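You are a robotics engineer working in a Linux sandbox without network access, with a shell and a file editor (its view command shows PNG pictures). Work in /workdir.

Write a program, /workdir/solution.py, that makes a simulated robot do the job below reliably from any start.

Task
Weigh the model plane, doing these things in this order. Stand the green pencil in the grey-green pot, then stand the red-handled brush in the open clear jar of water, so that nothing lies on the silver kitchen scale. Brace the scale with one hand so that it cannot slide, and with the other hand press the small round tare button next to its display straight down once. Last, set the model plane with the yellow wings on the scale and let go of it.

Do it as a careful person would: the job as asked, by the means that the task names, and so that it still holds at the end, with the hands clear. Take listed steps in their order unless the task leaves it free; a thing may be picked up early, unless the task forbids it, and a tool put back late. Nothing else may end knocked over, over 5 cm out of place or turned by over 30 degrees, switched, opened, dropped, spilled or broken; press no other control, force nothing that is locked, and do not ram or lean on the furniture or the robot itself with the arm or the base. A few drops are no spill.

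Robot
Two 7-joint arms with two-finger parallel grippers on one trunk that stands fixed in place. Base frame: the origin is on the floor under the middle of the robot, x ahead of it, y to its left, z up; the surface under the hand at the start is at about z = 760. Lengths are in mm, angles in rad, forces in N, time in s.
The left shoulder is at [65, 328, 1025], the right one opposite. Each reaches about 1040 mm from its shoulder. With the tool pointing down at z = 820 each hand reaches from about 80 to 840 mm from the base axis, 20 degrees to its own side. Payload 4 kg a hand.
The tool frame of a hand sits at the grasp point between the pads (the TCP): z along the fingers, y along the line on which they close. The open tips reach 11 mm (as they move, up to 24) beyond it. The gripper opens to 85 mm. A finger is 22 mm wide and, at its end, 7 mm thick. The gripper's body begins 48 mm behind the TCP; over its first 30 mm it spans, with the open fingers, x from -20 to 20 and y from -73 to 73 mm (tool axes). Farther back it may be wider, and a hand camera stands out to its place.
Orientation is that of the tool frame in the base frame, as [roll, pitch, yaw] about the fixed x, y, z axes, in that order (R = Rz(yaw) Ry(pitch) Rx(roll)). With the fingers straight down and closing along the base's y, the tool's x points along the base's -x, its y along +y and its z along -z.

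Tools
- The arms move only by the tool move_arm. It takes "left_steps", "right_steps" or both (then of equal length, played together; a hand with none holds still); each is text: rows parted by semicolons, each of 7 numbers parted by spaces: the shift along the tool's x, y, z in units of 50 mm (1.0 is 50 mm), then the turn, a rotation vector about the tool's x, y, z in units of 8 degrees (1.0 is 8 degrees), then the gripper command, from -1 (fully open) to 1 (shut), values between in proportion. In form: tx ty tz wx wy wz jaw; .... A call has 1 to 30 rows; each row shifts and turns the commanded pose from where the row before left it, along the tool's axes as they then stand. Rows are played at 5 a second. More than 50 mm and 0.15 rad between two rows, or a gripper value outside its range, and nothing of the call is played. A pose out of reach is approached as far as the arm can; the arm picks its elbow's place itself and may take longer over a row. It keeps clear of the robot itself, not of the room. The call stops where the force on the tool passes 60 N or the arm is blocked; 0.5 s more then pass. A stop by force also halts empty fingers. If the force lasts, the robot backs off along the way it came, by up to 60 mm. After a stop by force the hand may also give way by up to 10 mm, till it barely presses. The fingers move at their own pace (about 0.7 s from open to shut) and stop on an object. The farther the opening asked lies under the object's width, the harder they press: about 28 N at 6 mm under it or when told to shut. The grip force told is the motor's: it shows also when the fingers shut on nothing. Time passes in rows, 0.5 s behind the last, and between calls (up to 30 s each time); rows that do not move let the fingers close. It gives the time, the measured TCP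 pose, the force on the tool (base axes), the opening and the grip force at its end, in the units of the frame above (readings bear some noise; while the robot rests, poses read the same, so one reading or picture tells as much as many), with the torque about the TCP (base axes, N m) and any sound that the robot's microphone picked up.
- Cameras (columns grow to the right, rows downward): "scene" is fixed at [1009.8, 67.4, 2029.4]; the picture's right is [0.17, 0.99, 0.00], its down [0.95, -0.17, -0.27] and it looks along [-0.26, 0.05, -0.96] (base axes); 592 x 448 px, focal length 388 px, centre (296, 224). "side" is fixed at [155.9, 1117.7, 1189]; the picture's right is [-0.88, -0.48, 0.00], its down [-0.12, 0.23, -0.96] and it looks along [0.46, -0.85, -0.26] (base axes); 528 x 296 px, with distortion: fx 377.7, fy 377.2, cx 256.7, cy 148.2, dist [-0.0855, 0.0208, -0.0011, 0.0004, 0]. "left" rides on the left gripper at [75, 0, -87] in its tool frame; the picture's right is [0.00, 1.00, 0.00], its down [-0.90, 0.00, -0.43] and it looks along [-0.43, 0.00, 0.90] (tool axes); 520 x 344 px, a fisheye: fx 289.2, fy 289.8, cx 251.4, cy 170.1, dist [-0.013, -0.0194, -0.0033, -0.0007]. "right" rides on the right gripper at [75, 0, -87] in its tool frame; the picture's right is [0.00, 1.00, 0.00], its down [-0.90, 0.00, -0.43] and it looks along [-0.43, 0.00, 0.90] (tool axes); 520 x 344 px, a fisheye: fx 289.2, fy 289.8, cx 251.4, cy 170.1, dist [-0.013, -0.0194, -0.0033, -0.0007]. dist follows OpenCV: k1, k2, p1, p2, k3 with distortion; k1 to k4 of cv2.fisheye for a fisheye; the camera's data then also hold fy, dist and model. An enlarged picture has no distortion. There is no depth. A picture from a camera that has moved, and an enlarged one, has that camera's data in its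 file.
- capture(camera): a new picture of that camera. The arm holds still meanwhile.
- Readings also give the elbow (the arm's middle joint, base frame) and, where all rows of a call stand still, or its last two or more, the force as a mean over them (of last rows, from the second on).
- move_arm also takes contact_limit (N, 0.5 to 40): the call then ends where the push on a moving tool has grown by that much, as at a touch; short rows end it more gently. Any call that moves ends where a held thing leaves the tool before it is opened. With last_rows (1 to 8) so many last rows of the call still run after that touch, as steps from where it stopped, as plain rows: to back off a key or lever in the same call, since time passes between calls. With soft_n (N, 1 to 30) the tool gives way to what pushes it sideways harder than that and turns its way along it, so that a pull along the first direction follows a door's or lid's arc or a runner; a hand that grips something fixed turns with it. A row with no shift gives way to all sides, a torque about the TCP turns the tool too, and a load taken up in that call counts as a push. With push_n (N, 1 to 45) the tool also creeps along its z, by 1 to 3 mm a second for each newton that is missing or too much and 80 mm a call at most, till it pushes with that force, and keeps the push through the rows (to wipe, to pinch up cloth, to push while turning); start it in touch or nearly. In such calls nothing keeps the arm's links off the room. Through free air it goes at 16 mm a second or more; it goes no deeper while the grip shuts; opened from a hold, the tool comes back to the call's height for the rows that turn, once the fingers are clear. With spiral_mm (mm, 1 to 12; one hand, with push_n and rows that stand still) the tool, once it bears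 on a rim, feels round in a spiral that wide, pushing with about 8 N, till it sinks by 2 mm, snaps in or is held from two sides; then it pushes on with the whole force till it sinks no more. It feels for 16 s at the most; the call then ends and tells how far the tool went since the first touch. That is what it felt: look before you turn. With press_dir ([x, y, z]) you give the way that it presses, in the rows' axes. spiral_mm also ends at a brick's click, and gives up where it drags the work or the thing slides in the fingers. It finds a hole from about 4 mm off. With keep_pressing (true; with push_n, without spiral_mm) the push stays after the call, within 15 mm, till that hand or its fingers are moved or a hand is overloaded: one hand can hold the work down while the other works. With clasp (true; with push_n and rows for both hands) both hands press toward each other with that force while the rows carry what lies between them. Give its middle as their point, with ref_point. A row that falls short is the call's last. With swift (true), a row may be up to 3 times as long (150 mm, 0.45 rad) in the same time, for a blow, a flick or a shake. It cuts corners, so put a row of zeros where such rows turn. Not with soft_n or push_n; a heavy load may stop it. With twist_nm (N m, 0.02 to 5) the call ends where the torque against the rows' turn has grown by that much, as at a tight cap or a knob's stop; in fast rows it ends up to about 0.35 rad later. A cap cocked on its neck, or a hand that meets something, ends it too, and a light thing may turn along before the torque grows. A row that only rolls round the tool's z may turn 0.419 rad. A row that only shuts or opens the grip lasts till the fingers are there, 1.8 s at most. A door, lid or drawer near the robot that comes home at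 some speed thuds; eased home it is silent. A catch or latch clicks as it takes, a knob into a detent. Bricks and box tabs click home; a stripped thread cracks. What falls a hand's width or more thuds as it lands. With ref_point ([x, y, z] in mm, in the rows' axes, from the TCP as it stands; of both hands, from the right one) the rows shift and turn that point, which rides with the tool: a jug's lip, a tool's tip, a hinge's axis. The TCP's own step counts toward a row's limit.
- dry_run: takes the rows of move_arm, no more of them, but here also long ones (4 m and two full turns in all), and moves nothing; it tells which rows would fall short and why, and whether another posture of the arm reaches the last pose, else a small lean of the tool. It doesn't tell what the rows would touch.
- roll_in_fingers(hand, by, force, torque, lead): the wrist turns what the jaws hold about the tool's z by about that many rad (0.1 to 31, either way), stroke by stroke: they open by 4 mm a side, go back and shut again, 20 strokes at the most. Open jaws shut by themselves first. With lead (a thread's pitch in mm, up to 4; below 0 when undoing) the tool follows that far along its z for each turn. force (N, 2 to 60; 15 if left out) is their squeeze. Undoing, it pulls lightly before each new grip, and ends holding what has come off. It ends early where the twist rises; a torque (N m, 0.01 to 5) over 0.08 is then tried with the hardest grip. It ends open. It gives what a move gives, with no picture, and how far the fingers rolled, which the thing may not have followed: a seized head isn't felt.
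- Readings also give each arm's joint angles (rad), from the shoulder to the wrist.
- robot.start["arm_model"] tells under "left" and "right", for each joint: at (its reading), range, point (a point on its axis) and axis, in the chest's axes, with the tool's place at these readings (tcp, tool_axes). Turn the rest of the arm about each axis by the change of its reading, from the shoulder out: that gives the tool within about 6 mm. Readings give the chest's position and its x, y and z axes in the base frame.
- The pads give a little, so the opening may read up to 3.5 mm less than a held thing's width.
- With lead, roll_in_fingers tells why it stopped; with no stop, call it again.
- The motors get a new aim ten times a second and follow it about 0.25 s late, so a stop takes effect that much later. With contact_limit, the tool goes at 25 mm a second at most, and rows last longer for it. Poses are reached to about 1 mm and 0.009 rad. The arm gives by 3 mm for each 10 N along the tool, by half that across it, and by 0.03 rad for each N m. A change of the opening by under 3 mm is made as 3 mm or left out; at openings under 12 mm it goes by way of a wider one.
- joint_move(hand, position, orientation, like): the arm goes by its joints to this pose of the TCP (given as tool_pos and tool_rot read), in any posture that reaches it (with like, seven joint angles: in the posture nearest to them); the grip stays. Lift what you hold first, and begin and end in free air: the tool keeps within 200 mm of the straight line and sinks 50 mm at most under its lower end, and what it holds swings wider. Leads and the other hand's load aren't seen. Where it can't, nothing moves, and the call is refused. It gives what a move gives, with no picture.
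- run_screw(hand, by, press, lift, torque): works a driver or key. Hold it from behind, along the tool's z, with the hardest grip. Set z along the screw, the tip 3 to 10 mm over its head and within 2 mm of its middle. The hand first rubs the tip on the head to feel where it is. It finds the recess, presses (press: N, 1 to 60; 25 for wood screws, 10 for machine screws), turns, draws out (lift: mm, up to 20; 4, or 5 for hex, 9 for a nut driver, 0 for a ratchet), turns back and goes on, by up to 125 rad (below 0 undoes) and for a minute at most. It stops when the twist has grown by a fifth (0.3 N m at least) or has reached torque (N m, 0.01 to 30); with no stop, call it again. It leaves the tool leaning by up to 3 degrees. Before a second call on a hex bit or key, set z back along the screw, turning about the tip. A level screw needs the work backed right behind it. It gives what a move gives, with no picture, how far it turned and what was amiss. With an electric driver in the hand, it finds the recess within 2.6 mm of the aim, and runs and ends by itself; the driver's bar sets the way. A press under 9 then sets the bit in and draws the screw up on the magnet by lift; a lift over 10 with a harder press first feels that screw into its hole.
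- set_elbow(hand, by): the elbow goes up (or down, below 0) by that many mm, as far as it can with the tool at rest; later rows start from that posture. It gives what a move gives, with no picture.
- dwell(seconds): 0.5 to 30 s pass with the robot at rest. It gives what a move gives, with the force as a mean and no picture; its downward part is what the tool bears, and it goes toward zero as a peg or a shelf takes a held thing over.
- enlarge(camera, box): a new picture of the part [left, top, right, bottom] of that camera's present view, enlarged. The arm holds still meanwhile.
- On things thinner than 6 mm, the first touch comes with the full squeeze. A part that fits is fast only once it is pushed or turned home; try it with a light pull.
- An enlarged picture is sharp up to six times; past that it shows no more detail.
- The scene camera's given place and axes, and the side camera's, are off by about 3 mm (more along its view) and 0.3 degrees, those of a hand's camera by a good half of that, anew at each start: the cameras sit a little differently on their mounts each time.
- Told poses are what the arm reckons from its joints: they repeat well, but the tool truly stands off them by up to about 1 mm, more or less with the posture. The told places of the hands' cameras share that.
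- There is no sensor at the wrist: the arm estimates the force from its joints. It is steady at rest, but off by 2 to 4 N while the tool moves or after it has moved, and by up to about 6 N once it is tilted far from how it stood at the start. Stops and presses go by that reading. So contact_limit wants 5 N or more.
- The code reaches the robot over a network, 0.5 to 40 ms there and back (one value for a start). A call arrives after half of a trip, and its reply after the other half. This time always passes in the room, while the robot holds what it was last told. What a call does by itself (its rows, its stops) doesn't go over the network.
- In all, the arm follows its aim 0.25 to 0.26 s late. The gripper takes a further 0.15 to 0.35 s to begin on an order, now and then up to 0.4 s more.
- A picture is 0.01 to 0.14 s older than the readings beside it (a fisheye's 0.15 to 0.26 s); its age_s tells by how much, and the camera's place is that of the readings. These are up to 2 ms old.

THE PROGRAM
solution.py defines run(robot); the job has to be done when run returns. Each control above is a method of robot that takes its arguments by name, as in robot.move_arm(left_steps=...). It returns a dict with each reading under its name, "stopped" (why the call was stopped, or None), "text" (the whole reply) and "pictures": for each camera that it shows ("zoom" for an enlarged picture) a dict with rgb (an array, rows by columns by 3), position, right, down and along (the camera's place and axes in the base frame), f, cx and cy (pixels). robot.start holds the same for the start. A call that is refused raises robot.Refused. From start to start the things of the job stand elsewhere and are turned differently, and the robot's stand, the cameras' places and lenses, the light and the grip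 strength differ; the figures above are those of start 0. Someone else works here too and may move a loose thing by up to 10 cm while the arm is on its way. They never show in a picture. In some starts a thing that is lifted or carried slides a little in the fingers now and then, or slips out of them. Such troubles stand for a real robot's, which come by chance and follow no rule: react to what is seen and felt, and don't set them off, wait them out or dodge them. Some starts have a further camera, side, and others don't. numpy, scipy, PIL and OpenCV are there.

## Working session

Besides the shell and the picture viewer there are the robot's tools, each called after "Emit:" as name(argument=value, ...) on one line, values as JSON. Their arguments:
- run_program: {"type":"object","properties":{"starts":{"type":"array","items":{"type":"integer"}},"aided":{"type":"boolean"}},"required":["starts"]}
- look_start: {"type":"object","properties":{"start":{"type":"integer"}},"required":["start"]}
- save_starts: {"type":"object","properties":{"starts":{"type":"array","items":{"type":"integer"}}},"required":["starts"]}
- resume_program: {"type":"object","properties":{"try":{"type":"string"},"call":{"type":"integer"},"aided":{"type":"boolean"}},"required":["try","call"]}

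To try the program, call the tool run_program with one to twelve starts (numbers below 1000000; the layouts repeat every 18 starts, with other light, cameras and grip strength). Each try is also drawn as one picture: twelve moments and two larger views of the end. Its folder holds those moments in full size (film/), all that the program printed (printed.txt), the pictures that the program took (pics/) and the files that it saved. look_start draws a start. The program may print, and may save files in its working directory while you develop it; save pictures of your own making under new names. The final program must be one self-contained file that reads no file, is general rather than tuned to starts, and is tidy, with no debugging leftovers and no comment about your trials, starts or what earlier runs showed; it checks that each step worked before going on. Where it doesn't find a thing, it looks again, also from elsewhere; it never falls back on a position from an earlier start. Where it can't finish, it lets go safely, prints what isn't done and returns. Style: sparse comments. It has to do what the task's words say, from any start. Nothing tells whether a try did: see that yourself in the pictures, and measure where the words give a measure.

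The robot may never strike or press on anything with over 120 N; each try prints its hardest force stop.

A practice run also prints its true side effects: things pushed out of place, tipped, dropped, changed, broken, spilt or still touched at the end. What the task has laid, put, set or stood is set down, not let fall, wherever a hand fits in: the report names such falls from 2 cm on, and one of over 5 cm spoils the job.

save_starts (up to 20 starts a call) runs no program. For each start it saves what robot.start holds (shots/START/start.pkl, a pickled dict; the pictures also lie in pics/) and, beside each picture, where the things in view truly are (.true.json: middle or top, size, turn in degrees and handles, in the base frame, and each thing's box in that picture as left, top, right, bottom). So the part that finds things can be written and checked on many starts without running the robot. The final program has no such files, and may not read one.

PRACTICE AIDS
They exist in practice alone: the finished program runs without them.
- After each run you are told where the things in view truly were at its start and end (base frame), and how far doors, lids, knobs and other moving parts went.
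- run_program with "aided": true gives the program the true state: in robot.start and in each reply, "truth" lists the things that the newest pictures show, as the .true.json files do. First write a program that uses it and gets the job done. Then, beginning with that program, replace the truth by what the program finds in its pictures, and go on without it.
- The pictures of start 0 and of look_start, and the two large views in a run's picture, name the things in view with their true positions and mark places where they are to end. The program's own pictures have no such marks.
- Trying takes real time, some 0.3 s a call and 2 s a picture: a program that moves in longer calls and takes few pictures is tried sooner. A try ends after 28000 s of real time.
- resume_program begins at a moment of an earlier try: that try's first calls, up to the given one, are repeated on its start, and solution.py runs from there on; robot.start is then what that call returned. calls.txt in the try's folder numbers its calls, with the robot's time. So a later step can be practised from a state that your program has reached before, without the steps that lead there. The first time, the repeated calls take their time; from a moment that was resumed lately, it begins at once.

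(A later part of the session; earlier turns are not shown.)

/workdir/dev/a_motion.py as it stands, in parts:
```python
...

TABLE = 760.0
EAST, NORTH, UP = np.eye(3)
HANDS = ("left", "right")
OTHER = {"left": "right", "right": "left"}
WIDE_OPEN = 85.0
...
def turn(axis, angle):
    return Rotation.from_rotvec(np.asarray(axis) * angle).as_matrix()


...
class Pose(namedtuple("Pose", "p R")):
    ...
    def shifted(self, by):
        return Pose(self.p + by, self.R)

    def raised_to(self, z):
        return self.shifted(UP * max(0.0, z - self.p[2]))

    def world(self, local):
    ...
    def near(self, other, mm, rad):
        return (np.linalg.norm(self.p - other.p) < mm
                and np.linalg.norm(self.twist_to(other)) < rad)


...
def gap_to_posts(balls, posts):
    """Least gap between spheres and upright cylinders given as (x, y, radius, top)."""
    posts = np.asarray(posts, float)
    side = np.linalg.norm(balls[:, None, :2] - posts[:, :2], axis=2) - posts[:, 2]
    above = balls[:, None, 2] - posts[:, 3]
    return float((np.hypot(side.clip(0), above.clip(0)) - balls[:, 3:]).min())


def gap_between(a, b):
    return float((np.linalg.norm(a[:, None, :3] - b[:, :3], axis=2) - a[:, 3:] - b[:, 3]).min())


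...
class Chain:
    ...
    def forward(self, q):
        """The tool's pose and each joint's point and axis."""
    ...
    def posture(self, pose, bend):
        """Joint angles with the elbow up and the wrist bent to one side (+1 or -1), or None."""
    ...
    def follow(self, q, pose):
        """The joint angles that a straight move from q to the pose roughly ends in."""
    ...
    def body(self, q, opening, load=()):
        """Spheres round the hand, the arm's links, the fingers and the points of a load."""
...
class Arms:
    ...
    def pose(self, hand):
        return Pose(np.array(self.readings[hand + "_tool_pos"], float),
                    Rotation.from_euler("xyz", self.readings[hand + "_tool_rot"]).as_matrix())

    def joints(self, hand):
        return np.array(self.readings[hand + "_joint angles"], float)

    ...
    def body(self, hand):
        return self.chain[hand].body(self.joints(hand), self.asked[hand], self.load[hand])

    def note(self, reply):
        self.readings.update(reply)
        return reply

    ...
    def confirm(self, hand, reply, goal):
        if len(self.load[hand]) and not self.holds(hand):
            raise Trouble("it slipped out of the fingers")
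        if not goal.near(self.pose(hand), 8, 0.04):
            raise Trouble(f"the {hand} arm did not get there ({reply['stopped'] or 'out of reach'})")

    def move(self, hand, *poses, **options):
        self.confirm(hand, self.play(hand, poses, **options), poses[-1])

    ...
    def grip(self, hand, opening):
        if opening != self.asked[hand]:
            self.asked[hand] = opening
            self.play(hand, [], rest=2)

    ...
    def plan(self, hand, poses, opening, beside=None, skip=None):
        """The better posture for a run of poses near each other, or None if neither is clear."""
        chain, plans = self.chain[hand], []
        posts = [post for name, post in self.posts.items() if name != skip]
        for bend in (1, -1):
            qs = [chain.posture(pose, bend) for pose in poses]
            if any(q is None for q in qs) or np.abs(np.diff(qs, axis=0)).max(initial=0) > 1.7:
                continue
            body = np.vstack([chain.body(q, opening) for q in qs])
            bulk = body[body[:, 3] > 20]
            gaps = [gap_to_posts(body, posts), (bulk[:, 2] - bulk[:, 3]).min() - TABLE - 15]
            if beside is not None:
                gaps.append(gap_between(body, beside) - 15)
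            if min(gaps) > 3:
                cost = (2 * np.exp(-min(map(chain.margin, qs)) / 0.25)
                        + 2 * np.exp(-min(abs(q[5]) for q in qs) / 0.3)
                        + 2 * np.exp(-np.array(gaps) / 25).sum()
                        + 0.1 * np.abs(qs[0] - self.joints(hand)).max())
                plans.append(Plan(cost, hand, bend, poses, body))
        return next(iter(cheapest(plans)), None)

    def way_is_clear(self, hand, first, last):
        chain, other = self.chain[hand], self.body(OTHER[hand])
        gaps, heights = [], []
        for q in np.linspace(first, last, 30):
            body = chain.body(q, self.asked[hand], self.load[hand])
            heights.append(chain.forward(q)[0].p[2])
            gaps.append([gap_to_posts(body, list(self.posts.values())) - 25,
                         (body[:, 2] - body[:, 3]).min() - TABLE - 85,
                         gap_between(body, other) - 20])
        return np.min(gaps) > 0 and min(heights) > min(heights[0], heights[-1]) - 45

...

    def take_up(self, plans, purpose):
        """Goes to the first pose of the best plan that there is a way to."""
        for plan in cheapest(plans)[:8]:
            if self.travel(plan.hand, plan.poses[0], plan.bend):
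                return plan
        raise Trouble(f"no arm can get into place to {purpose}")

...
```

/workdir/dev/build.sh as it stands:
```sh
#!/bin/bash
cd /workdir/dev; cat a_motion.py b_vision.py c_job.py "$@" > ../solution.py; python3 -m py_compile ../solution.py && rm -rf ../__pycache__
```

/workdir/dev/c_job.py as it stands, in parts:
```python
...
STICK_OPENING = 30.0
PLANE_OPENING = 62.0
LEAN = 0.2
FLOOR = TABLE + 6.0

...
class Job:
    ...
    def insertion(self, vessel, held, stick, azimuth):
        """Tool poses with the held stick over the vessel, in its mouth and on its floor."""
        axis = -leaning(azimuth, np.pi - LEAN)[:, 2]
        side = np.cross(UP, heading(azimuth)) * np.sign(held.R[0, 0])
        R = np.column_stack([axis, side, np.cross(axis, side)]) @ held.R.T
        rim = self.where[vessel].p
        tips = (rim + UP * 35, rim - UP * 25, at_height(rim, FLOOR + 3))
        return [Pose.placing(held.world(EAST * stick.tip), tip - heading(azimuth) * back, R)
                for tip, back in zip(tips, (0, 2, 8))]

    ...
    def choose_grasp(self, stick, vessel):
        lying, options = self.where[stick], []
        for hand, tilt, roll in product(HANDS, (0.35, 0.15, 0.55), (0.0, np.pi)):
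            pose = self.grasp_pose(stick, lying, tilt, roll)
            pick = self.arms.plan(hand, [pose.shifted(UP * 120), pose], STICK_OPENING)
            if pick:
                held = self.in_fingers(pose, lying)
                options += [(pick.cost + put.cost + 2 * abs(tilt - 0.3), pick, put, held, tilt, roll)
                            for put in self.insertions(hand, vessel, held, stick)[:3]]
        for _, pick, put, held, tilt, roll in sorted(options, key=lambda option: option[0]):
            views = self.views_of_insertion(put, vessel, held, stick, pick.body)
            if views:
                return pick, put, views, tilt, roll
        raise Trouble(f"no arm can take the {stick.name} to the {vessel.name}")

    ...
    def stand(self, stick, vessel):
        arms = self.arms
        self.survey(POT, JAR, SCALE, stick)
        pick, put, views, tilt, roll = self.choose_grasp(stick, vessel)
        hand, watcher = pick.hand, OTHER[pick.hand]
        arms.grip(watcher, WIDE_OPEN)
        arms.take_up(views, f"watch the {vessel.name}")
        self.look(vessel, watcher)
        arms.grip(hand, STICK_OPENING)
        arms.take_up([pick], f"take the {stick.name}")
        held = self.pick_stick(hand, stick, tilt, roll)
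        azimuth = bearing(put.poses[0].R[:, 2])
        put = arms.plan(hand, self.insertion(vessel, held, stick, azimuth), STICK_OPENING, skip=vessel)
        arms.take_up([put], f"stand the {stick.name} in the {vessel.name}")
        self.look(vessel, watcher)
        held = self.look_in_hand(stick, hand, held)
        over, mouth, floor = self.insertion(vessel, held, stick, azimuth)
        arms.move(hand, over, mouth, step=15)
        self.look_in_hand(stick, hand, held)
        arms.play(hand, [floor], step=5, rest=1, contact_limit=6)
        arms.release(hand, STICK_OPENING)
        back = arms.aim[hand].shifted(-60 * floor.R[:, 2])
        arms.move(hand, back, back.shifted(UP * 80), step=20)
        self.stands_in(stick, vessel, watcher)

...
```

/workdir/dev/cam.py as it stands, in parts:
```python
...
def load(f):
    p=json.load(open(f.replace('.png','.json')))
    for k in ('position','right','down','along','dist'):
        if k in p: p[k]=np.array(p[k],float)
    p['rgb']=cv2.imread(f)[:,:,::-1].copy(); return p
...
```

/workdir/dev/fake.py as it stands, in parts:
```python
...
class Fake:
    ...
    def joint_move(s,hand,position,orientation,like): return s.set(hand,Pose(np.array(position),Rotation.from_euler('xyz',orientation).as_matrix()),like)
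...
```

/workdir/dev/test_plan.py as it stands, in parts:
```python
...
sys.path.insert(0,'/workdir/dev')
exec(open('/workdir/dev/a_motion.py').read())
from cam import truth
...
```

```bash
cd /workdir && python3 - <<'E'
import re
a=open('dev/a_motion.py').read()
old=a[a.index("    def way_is_clear"):a.index("    def take_up")]
new='''    def sweep(self, hand, first, last, load=()):
        """Spheres round the arm all along a swing from one posture to another."""
        return np.vstack([self.chain[hand].body(q, self.asked[hand], load)
                          for q in np.linspace(first, last, 30)])

    def way_is_clear(self, hand, first, last):
        swept = self.sweep(hand, first, last, self.load[hand])
        return (gap_to_posts(swept, list(self.posts.values())) > 25
                and (swept[:, 2] - swept[:, 3]).min() > TABLE + CLUTTER
                and gap_between(swept, self.body(OTHER[hand])) > 20)

    def swing(self, hand, last):
        """Turns all joints evenly to the posture, in legs that each keep near a straight line."""
        chain, first = self.chain[hand], self.joints(hand)
        path = np.array([chain.forward(q)[0].p for q in np.linspace(first, last, 15)])
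        stray = np.linalg.norm(path - np.linspace(path[0], path[-1], 15), axis=1).max()
        if stray > 150 or path[:, 2].min() < min(path[0, 2], path[-1, 2]) - 35:
            return self.swing(hand, (first + last) / 2) and self.swing(hand, last)
        end = chain.forward(last)[0]
        try:
            reply = self.note(self.robot.joint_move(
                hand=hand, position=end.p.tolist(), orientation=end.angles(), like=last.tolist()))
        except self.robot.Refused:
            return False
        self.parked[hand] = False
        self.aim[hand] = end if end.near(self.pose(hand), 4, 0.02) else self.pose(hand)
        self.confirm(hand, reply, end)
        return True

    def travel(self, hand, pose, bend):
        """Rises as far as need be, swings over and comes down on the pose."""
        chain, here = self.chain[hand], self.aim[hand]
        starts, ends = [], []
        for lift in range(0, 301, 50):
            first = chain.follow(self.joints(hand), here.shifted(UP * lift))
            if chain.forward(first)[0].near(here.shifted(UP * lift), 5, 0.03):
                starts.append((lift, first))
            last = chain.posture(pose.shifted(UP * lift), bend)
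            if last is not None:
                ends.append((lift, last))
        for (rise, first), (drop, last) in sorted(product(starts, ends), key=lambda w: w[0][0] + w[1][0]):
            if self.way_is_clear(hand, first, last):
                if rise:
                    self.move(hand, here.shifted(UP * rise))
                if not self.swing(hand, last):
                    return False
                if drop:
                    self.move(hand, pose)
                return True
        return False

'''
a=a.replace(old,new)
a=a.replace('''    def raised_to(self, z):
        return self.shifted(UP * max(0.0, z - self.p[2]))
''','''    def angles(self):
        """Roll, pitch and yaw about the fixed axes."""
        M = turn(UP, -self.yaw) @ self.R
        return [float(np.arctan2(-M[1, 2], M[1, 1])), float(np.arctan2(-M[2, 0], M[0, 0])), self.yaw]
''')
a=a.replace("TABLE = 760.0\n","TABLE = 760.0\nCLUTTER = 85.0\n")
open('dev/a_motion.py','w').write(a)
c=open('dev/c_job.py').read()
c=c.replace("options += [(pick.cost + put.cost + 2 * abs(tilt - 0.3), pick","options += [(pick.cost + put.cost + 2 * abs(tilt - 0.3) + 0.8 * (pick.bend != put.bend) + 0.8 * (hand == 'right'), pick").replace("stick)[:3]]","stick)[:6]]")
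c=c.replace('''        arms.grip(watcher, WIDE_OPEN)
        arms.take_up(views, f"watch the {vessel.name}")
        self.look(vessel, watcher)
        arms.grip(hand, STICK_OPENING)
        arms.take_up([pick], f"take the {stick.name}")
''','''        arms.grip(hand, STICK_OPENING)
        arms.take_up([pick], f"take the {stick.name}")
        arms.grip(watcher, WIDE_OPEN)
        arms.take_up(views, f"watch the {vessel.name}")
        self.look(vessel, watcher)
''')
c=c.replace('''        put = arms.plan(hand, self.insertion(vessel, held, stick, azimuth), STICK_OPENING, skip=vessel)
''','''        put = put._replace(poses=self.insertion(vessel, held, stick, azimuth))
''')
c=c.replace("LEAN = 0.2\nFLOOR = TABLE + 6.0","LEAN = 0.3\nFLOOR = TABLE + 5.0").replace("(0, 2, 8))","(0, 4, 15))")
open('dev/c_job.py','w').write(c)
a=open('dev/a_motion.py').read()
a=a.replace("+ 0.1 * np.abs(qs[0] - self.joints(hand)).max())","+ 0.1 * np.abs(qs[0] - self.joints(hand)).max() + 0.6 * (bend < 0))")
open('dev/a_motion.py','w').write(a)
E
dev/build.sh d_log.py e_truth.py; time python3 dev/fake.py $(seq 0 17)
```

```text
0 ok 125
1 ok 125
2 ok 126
3 Trouble('no arm can get into place to stand the brush in the jar') ['stand607', 'take_up375']
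4 ok 121
5 ok 120
6 ok 128
7 ok 127
8 Trouble('no arm can get into place to stand the brush in the jar') ['stand607', 'take_up375']
9 ok 124
10 Trouble('no arm can get into place to stand the pencil in the pot') ['stand607', 'take_up375']
11 ok 123
12 ok 127
13 ok 122
14 ok 122
15 ok 122
16 ok 121
17 Trouble('no arm can get into place to stand the brush in the jar') ['stand607', 'take_up375']
real	0m56.601s
user	0m56.563s
sys	0m0.152s
```

Emit:
run_program(starts=[0,1,2,4,5,6], aided=true)

```text
start 0: the program crashed; ended at 137 s after 83 calls; force stops 0; side effects: none; picture: runs/009_start0/film.png
truly, at the start (base frame, mm): pencil middle [419.0, 213.0, 782.0], turned -63.0 degrees; brush pot middle [364.0, -4.0, 815.0], turned 45.0 degrees; model stand middle [1178.0, 428.0, 789.0], turned 66.0 degrees; dope brush middle [475.0, 248.0, 783.0], turned -63.0 degrees; rinsing jar middle [523.0, -120.0, 804.0], turned 104.0 degrees; kitchen scale middle [430.0, 219.0, 769.0], turned -63.0 degrees; kitchen scale tare button middle [387.0, 142.0, 779.0], slid to -0.0 (shut 0.0, open 2.0); model plane middle [804.0, 362.0, 793.0], turned -58.0 degrees; wing frame middle [680.0, -70.0, 762.0], turned -86.0 degrees; tissue scrap middle [655.0, 209.0, 780.0], its own corners [[628.0, 196.0, 793.0], [680.0, 213.0, 801.0], [679.0, 227.0, 768.0], [629.0, 211.0, 761.0]], 41% lying open
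truly, at the end (base frame, mm): pencil middle [358.0, -14.0, 841.0], turned 60.0 degrees; brush pot middle [364.0, -4.0, 815.0], turned 45.0 degrees; model stand middle [1178.0, 428.0, 789.0], turned 66.0 degrees; dope brush middle [518.0, -140.0, 846.0], turned 73.0 degrees; rinsing jar middle [523.0, -120.0, 804.0], turned 104.0 degrees; kitchen scale middle [478.0, 305.0, 769.0], turned -65.0 degrees; kitchen scale tare button middle [431.0, 230.0, 779.0], slid to -0.0 (shut 0.0, open 2.0); model plane middle [804.0, 362.0, 793.0], turned -58.0 degrees; tissue scrap middle [655.0, 209.0, 780.0], its own corners [[628.0, 196.0, 793.0], [680.0, 213.0, 801.0], [679.0, 227.0, 768.0], [629.0, 211.0, 761.0]], 41% lying open; wheel middle [656.0, 253.0, 761.0], turned -70.0 degrees; wheel on a stick middle [657.0, 208.0, 776.0], turned 17.0 degrees; tissue scrap middle [664.0, 246.0, 762.0], its own corners [[653.0, 282.0, 762.0], [624.0, 249.0, 761.0], [681.0, 212.0, 760.0], [700.0, 242.0, 761.0]], 100% lying open; cocktail stick middle [667.0, 179.0, 769.0], turned 17.0 degrees; rudder middle [655.0, 397.0, 761.0], turned -88.0 degrees; tissue square middle [661.0, 389.0, 761.0], its own corners [[624.0, 432.0, 760.0], [625.0, 347.0, 760.0], [699.0, 350.0, 760.0], [696.0, 427.0, 760.0]], 100% lying open; paste glass middle [657.0, 499.0, 788.0], turned -90.0 degrees
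truly, parts that move: kitchen scale tare button slides from 0 (shut) to 2 (open) mm: -0 at the start, -0 to -0 on the way, -0 at the end; water mister trigger turns from 0 (shut) to 20 (open) degrees: -0 at the start, -0 to -0 on the way, -0 at the end; dial turns from 0 (shut) to 355 (open) degrees: 0 at the start, 0 to 0 on the way, 0 at the end
Traceback (most recent call last):
  File "solution.py", line 763, in run
    try: _run(SPY)
         ~~~~^^^^^
  File "solution.py", line 727, in run
    job.tare()
    ~~~~~~~~^^
  File "solution.py", line 656, in tare
    raise Trouble("the bracing hand did not find the scale")
<run_path>.Trouble: the bracing hand did not find the scale

start 1: the program crashed; ended at 39 s after 24 calls; force stops 0; side effects: pencil is still touched; picture: runs/009_start1/film.png
truly, at the start (base frame, mm): pencil middle [469.0, 1.0, 782.0], turned -81.0 degrees; brush pot middle [568.0, -305.0, 815.0], turned -113.0 degrees; model stand middle [1188.0, 275.0, 789.0], turned -20.0 degrees; dope brush middle [533.0, 16.0, 783.0], turned -81.0 degrees; rinsing jar middle [380.0, -269.0, 804.0], turned -37.0 degrees; kitchen scale middle [481.0, 3.0, 769.0], turned -81.0 degrees; kitchen scale tare button middle [416.0, -57.0, 779.0], slid to -0.0 (shut 0.0, open 2.0); model plane middle [804.0, 362.0, 793.0], turned -58.0 degrees; tissue scrap middle [655.0, 209.0, 780.0], its own corners [[628.0, 196.0, 793.0], [680.0, 213.0, 801.0], [679.0, 227.0, 768.0], [629.0, 211.0, 761.0]], 41% lying open; wheel on a stick middle [657.0, 208.0, 776.0], turned 17.0 degrees; wheel middle [656.0, 253.0, 761.0], turned -70.0 degrees; tissue scrap middle [664.0, 246.0, 762.0], its own corners [[653.0, 282.0, 762.0], [624.0, 249.0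, 761.0], [681.0, 212.0, 760.0], [700.0, 242.0, 761.0]], 100% lying open
truly, at the end (base frame, mm): pencil middle [468.0, 1.0, 902.0], turned -82.0 degrees; brush pot middle [568.0, -305.0, 815.0], turned -113.0 degrees; model stand middle [1188.0, 275.0, 789.0], turned -20.0 degrees; dope brush middle [533.0, 16.0, 783.0], turned -81.0 degrees; rinsing jar middle [380.0, -269.0, 804.0], turned -37.0 degrees; kitchen scale middle [481.0, 3.0, 769.0], turned -81.0 degrees; kitchen scale tare button middle [416.0, -57.0, 779.0], slid to -0.0 (shut 0.0, open 2.0); model plane middle [804.0, 362.0, 793.0], turned -58.0 degrees; cocktail stick middle [667.0, 179.0, 769.0], turned 17.0 degrees; tissue scrap middle [655.0, 209.0, 780.0], its own corners [[628.0, 196.0, 793.0], [680.0, 213.0, 801.0], [679.0, 227.0, 768.0], [629.0, 211.0, 761.0]], 41% lying open; wheel on a stick middle [657.0, 208.0, 776.0], turned 17.0 degrees; wing frame middle [680.0, -69.0, 762.0], turned -86.0 degrees; wheel middle [656.0, 253.0, 761.0], turned -70.0 degrees; tissue scrap middle [664.0, 246.0, 762.0], its own corners [[653.0, 282.0, 762.0], [624.0, 249.0, 761.0], [681.0, 212.0, 760.0], [700.0, 242.0, 761.0]], 100% lying open; tailplane frame middle [775.0, -70.0, 761.0], turned -95.0 degrees; wing tissue middle [670.0, -275.0, 760.0], its own corners [[638.0, -185.0, 760.0], [628.0, -360.0, 760.0], [702.0, -364.0, 760.0], [712.0, -189.0, 760.0]], 100% lying open
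truly, parts that move: kitchen scale tare button slides from 0 (shut) to 2 (open) mm: -0 at the start, -0 to -0 on the way, -0 at the end
Traceback (most recent call last):
  File "solution.py", line 763, in run
    try: _run(SPY)
         ~~~~^^^^^
  File "solution.py", line 725, in run
    job.stand(PENCIL, POT)
    ~~~~~~~~~^^^^^^^^^^^^^
  File "solution.py", line 607, in stand
    arms.take_up([put], f"stand the {stick.name} in the {vessel.name}")
    ~~~~~~~~~~~~^^^^^^^^^^^^^^^^^^^^^^^^^^^^^^^^^^^^^^^^^^^^^^^^^^^^^^^
  File "solution.py", line 375, in take_up
    raise Trouble(f"no arm can get into place to {purpose}")
<run_path>.Trouble: no arm can get into place to stand the pencil in the pot

start 2: the program crashed; ended at 34 s after 24 calls; force stops 0; side effects: pencil is still touched; picture: runs/009_start2/film.png
truly, at the start (base frame, mm): pencil middle [462.0, 173.0, 782.0], turned -45.0 degrees; brush pot middle [469.0, -336.0, 815.0], turned -141.0 degrees; model stand middle [1193.0, 270.0, 789.0], turned 143.0 degrees; dope brush middle [504.0, 223.0, 783.0], turned -45.0 degrees; rinsing jar middle [355.0, -277.0, 804.0], turned 99.0 degrees; kitchen scale middle [470.0, 182.0, 769.0], turned -45.0 degrees; kitchen scale tare button middle [453.0, 95.0, 779.0], slid to -0.0 (shut 0.0, open 2.0); model plane middle [804.0, 362.0, 793.0], turned -58.0 degrees; tissue scrap middle [655.0, 209.0, 780.0], its own corners [[628.0, 196.0, 793.0], [680.0, 213.0, 801.0], [679.0, 227.0, 768.0], [629.0, 211.0, 761.0]], 41% lying open; wheel on a stick middle [657.0, 208.0, 776.0], turned 17.0 degrees; wheel middle [656.0, 253.0, 761.0], turned -70.0 degrees; tissue scrap middle [664.0, 246.0, 762.0], its own corners [[653.0, 282.0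, 762.0], [624.0, 249.0, 761.0], [681.0, 212.0, 760.0], [700.0, 242.0, 761.0]], 100% lying open; tissue square middle [661.0, 389.0, 761.0], its own corners [[624.0, 432.0, 760.0], [625.0, 347.0, 760.0], [699.0, 350.0, 760.0], [696.0, 427.0, 760.0]], 100% lying open; rudder middle [655.0, 397.0, 761.0], turned -88.0 degrees; paste glass middle [657.0, 499.0, 788.0], turned -90.0 degrees
truly, at the end (base frame, mm): pencil middle [461.0, 172.0, 901.0], turned -46.0 degrees; brush pot middle [469.0, -336.0, 815.0], turned -141.0 degrees; model stand middle [1193.0, 270.0, 789.0], turned 143.0 degrees; dope brush middle [504.0, 223.0, 783.0], turned -45.0 degrees; rinsing jar middle [355.0, -277.0, 804.0], turned 99.0 degrees; kitchen scale middle [470.0, 182.0, 769.0], turned -45.0 degrees; kitchen scale tare button middle [453.0, 95.0, 779.0], slid to -0.0 (shut 0.0, open 2.0); model plane middle [804.0, 362.0, 793.0], turned -58.0 degrees; tissue scrap middle [655.0, 209.0, 780.0], its own corners [[628.0, 196.0, 793.0], [680.0, 213.0, 801.0], [679.0, 227.0, 768.0], [629.0, 211.0, 761.0]], 41% lying open; wheel on a stick middle [657.0, 208.0, 776.0], turned 17.0 degrees; wheel middle [656.0, 253.0, 761.0], turned -70.0 degrees; cocktail stick middle [667.0, 179.0, 769.0], turned 17.0 degrees; tissue scrap middle [664.0, 246.0, 762.0], its own corners [[653.0, 282.0, 762.0], [624.0, 249.0, 761.0], [681.0, 212.0, 760.0], [700.0, 242.0, 761.0]], 100% lying open; tissue square middle [661.0, 389.0, 761.0], its own corners [[624.0, 432.0, 760.0], [625.0, 347.0, 760.0], [699.0, 350.0, 760.0], [696.0, 427.0, 760.0]], 100% lying open; rudder middle [655.0, 397.0, 761.0], turned -88.0 degrees; paste glass middle [657.0, 499.0, 788.0], turned -90.0 degrees
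truly, parts that move: kitchen scale tare button slides from 0 (shut) to 2 (open) mm: -0 at the start, -0 to -0 on the way, -0 at the end
Traceback (most recent call last):
  File "solution.py", line 763, in run
    try: _run(SPY)
         ~~~~^^^^^
  File "solution.py", line 725, in run
    job.stand(PENCIL, POT)
    ~~~~~~~~~^^^^^^^^^^^^^
  File "solution.py", line 607, in stand
    arms.take_up([put], f"stand the {stick.name} in the {vessel.name}")
    ~~~~~~~~~~~~^^^^^^^^^^^^^^^^^^^^^^^^^^^^^^^^^^^^^^^^^^^^^^^^^^^^^^^
  File "solution.py", line 375, in take_up
    raise Trouble(f"no arm can get into place to {purpose}")
<run_path>.Trouble: no arm can get into place to stand the pencil in the pot

start 4: the program ran to its end; ended at 208 s after 130 calls; force stops 0; side effects: none; picture: runs/009_start4/film.png
truly, at the start (base frame, mm): pencil middle [411.0, 96.0, 782.0], turned -99.0 degrees; brush pot middle [400.0, -466.0, 815.0], turned 102.0 degrees; model stand middle [1106.0, 397.0, 789.0], turned -25.0 degrees; dope brush middle [476.0, 90.0, 783.0], turned -99.0 degrees; rinsing jar middle [314.0, -203.0, 804.0], turned -162.0 degrees; kitchen scale middle [423.0, 94.0, 769.0], turned -99.0 degrees; kitchen scale tare button middle [342.0, 58.0, 779.0], slid to -0.0 (shut 0.0, open 2.0); model plane middle [754.0, 262.0, 793.0], turned -58.0 degrees; tissue scrap middle [605.0, 109.0, 780.0], its own corners [[578.0, 96.0, 793.0], [630.0, 113.0, 801.0], [629.0, 127.0, 768.0], [579.0, 111.0, 761.0]], 41% lying open; wheel on a stick middle [607.0, 108.0, 776.0], turned 17.0 degrees; wheel middle [606.0, 153.0, 761.0], turned -70.0 degrees; tissue scrap middle [614.0, 146.0, 762.0], its own corners [[603.0, 182.0, 762.0], [574.0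, 149.0, 761.0], [631.0, 112.0, 760.0], [650.0, 142.0, 761.0]], 100% lying open; cocktail stick middle [617.0, 79.0, 769.0], turned 17.0 degrees; wing frame middle [630.0, -169.0, 762.0], turned -86.0 degrees; tissue square middle [611.0, 289.0, 761.0], its own corners [[574.0, 332.0, 760.0], [575.0, 247.0, 760.0], [649.0, 250.0, 760.0], [646.0, 327.0, 760.0]], 100% lying open; rudder middle [605.0, 298.0, 761.0], turned -88.0 degrees
truly, at the end (base frame, mm): pencil middle [401.0, -478.0, 841.0], turned 92.0 degrees; brush pot middle [400.0, -466.0, 815.0], turned 102.0 degrees; model stand middle [1106.0, 397.0, 789.0], turned -25.0 degrees; dope brush middle [305.0, -222.0, 846.0], turned 62.0 degrees; rinsing jar middle [314.0, -203.0, 804.0], turned -162.0 degrees; kitchen scale middle [423.0, 94.0, 769.0], turned -99.0 degrees; kitchen scale tare button middle [342.0, 58.0, 779.0], slid to -0.0 (shut 0.0, open 2.0); model plane middle [492.0, 122.0, 811.0], turned -58.0 degrees
truly, parts that move: kitchen scale tare button slides from 0 (shut) to 2 (open) mm: -0 at the start, -0 to 2 on the way, -0 at the end

start 5: the program crashed; ended at 88 s after 55 calls; force stops 0; side effects: dope brush is still touched; picture: runs/009_start5/film.png
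truly, at the start (base frame, mm): pencil middle [443.0, 176.0, 782.0], turned -89.0 degrees; brush pot middle [585.0, -374.0, 815.0], turned -6.0 degrees; model stand middle [1188.0, 404.0, 789.0], turned 48.0 degrees; dope brush middle [508.0, 182.0, 783.0], turned -89.0 degrees; rinsing jar middle [403.0, -380.0, 804.0], turned 17.0 degrees; kitchen scale middle [455.0, 176.0, 769.0], turned -89.0 degrees; kitchen scale tare button middle [382.0, 126.0, 779.0], slid to -0.0 (shut 0.0, open 2.0); model plane middle [804.0, 312.0, 793.0], turned -58.0 degrees
truly, at the end (base frame, mm): pencil middle [585.0, -386.0, 841.0], turned 99.0 degrees; brush pot middle [585.0, -374.0, 815.0], turned -6.0 degrees; model stand middle [1188.0, 404.0, 789.0], turned 48.0 degrees; dope brush middle [508.0, 182.0, 904.0], turned -89.0 degrees; rinsing jar middle [403.0, -380.0, 804.0], turned 17.0 degrees; kitchen scale middle [455.0, 176.0, 769.0], turned -89.0 degrees; kitchen scale tare button middle [382.0, 126.0, 779.0], slid to -0.0 (shut 0.0, open 2.0); model plane middle [804.0, 312.0, 793.0], turned -58.0 degrees; tissue scrap middle [655.0, 159.0, 780.0], its own corners [[628.0, 146.0, 793.0], [680.0, 163.0, 801.0], [679.0, 177.0, 768.0], [629.0, 161.0, 761.0]], 41% lying open; wheel middle [656.0, 203.0, 761.0], turned -70.0 degrees; wheel on a stick middle [657.0, 158.0, 776.0], turned 17.0 degrees; tissue scrap middle [664.0, 196.0, 762.0], its own corners [[653.0, 232.0, 762.0], [624.0, 199.0, 761.0], [681.0, 162.0, 760.0], [700.0, 192.0, 761.0]], 100% lying open; tissue square middle [661.0, 339.0, 761.0], its own corners [[624.0, 382.0, 760.0], [625.0, 297.0, 760.0], [699.0, 300.0, 760.0], [696.0, 377.0, 760.0]], 100% lying open; rudder middle [655.0, 347.0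, 761.0], turned -88.0 degrees; cocktail stick middle [667.0, 129.0, 769.0], turned 17.0 degrees; paste glass middle [657.0, 449.0, 788.0], turned -90.0 degrees
truly, parts that move: kitchen scale tare button slides from 0 (shut) to 2 (open) mm: -0 at the start, -0 to -0 on the way, -0 at the end; dial turns from 0 (shut) to 355 (open) degrees: 0 at the start, 0 to 0 on the way, 0 at the end
Traceback (most recent call last):
  File "solution.py", line 763, in run
    try: _run(SPY)
         ~~~~^^^^^
  File "solution.py", line 726, in run
    job.stand(BRUSH, JAR)
    ~~~~~~~~~^^^^^^^^^^^^
  File "solution.py", line 607, in stand
    arms.take_up([put], f"stand the {stick.name} in the {vessel.name}")
    ~~~~~~~~~~~~^^^^^^^^^^^^^^^^^^^^^^^^^^^^^^^^^^^^^^^^^^^^^^^^^^^^^^^
  File "solution.py", line 375, in take_up
    raise Trouble(f"no arm can get into place to {purpose}")
<run_path>.Trouble: no arm can get into place to stand the brush in the jar

start 6: the program crashed; ended at 99 s after 58 calls; force stops 0; side effects: dope brush is still touched; picture: runs/009_start6/film.png
truly, at the start (base frame, mm): pencil middle [363.0, 29.0, 782.0], turned -100.0 degrees; brush pot middle [494.0, -250.0, 815.0], turned 91.0 degrees; model stand middle [1133.0, 385.0, 789.0], turned 109.0 degrees; dope brush middle [428.0, 23.0, 783.0], turned -100.0 degrees; rinsing jar middle [536.0, -144.0, 804.0], turned 168.0 degrees; kitchen scale middle [375.0, 27.0, 769.0], turned -100.0 degrees; kitchen scale tare button middle [294.0, -8.0, 779.0], slid to -0.0 (shut 0.0, open 2.0); model plane middle [754.0, 312.0, 793.0], turned -58.0 degrees; tissue scrap middle [605.0, 159.0, 780.0], its own corners [[578.0, 146.0, 793.0], [630.0, 163.0, 801.0], [629.0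, 177.0, 768.0], [579.0, 161.0, 761.0]], 41% lying open; wheel on a stick middle [607.0, 158.0, 776.0], turned 17.0 degrees; wheel middle [606.0, 203.0, 761.0], turned -70.0 degrees; tissue scrap middle [614.0, 196.0, 762.0], its own corners [[603.0, 232.0, 762.0], [574.0, 199.0, 761.0], [631.0, 162.0, 760.0], [650.0, 192.0, 761.0]], 100% lying open; tissue square middle [611.0, 339.0, 761.0], its own corners [[574.0, 382.0, 760.0], [575.0, 297.0, 760.0], [649.0, 300.0, 760.0], [646.0, 377.0, 760.0]], 100% lying open; rudder middle [605.0, 347.0, 761.0], turned -88.0 degrees
truly, at the end (base frame, mm): pencil middle [489.0, -261.0, 840.0], turned 66.0 degrees; brush pot middle [494.0, -250.0, 815.0], turned 91.0 degrees; model stand middle [1133.0, 385.0, 789.0], turned 109.0 degrees; dope brush middle [428.0, 23.0, 904.0], turned -100.0 degrees; rinsing jar middle [536.0, -144.0, 804.0], turned 168.0 degrees; kitchen scale middle [375.0, 27.0, 769.0], turned -100.0 degrees; kitchen scale tare button middle [294.0, -8.0, 779.0], slid to -0.0 (shut 0.0, open 2.0); model plane middle [754.0, 312.0, 793.0], turned -58.0 degrees; tissue scrap middle [605.0, 159.0, 780.0], its own corners [[578.0, 146.0, 793.0], [630.0, 163.0, 801.0], [629.0, 177.0, 768.0], [579.0, 161.0, 761.0]], 41% lying open; wheel on a stick middle [607.0, 158.0, 776.0], turned 17.0 degrees; cocktail stick middle [617.0, 129.0, 769.0], turned 17.0 degrees; wheel middle [606.0, 203.0, 761.0], turned -70.0 degrees; tissue scrap middle [614.0, 196.0, 762.0], its own corners [[603.0, 232.0, 762.0], [574.0, 199.0, 761.0], [631.0, 162.0, 760.0], [650.0, 192.0, 761.0]], 100% lying open; wing frame middle [630.0, -120.0, 762.0], turned -86.0 degrees; tissue square middle [611.0, 339.0, 761.0], its own corners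 [[574.0, 382.0, 760.0], [575.0, 297.0, 760.0], [649.0, 300.0, 760.0], [646.0, 377.0, 760.0]], 100% lying open; rudder middle [605.0, 347.0, 761.0], turned -88.0 degrees
truly, parts that move: kitchen scale tare button slides from 0 (shut) to 2 (open) mm: -0 at the start, -0 to -0 on the way, -0 at the end; water mister trigger turns from 0 (shut) to 20 (open) degrees: -0 at the start, -0 to -0 on the way, -0 at the end; dial turns from 0 (shut) to 355 (open) degrees: 0 at the start, 0 to 0 on the way, 0 at the end
Traceback (most recent call last):
  File "solution.py", line 763, in run
    try: _run(SPY)
         ~~~~^^^^^
  File "solution.py", line 726, in run
    job.stand(BRUSH, JAR)
    ~~~~~~~~~^^^^^^^^^^^^
  File "solution.py", line 607, in stand
    arms.take_up([put], f"stand the {stick.name} in the {vessel.name}")
    ~~~~~~~~~~~~^^^^^^^^^^^^^^^^^^^^^^^^^^^^^^^^^^^^^^^^^^^^^^^^^^^^^^^
  File "solution.py", line 375, in take_up
    raise Trouble(f"no arm can get into place to {purpose}")
<run_path>.Trouble: no arm can get into place to stand the brush in the jar
```

```bash
cd /workdir && ls && ls dev runs && wc -l dev/*.py
```

```text
dev
pics
runs
shots
solution.py
start0
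view
dev:
a_motion.py
b_vision.py
build.sh
c_job.py
cam.py
d_log.py
dbg.py
e_truth.py
fake.py
lib0.py
mont.py
summ.py
test_plan.py

runs:
002_start0
003_start0
004_start0
005_start0
006_start0
007_start1
008_start0
008_start5
008_start7
009_start0
009_start1
009_start2
009_start4
009_start5
009_start6
  411 dev/a_motion.py
   81 dev/b_vision.py
  236 dev/c_job.py
   37 dev/cam.py
   37 dev/d_log.py
   19 dev/dbg.py
   31 dev/e_truth.py
   30 dev/fake.py
   59 dev/lib0.py
   16 dev/mont.py
    9 dev/summ.py
   28 dev/test_plan.py
  994 total
```

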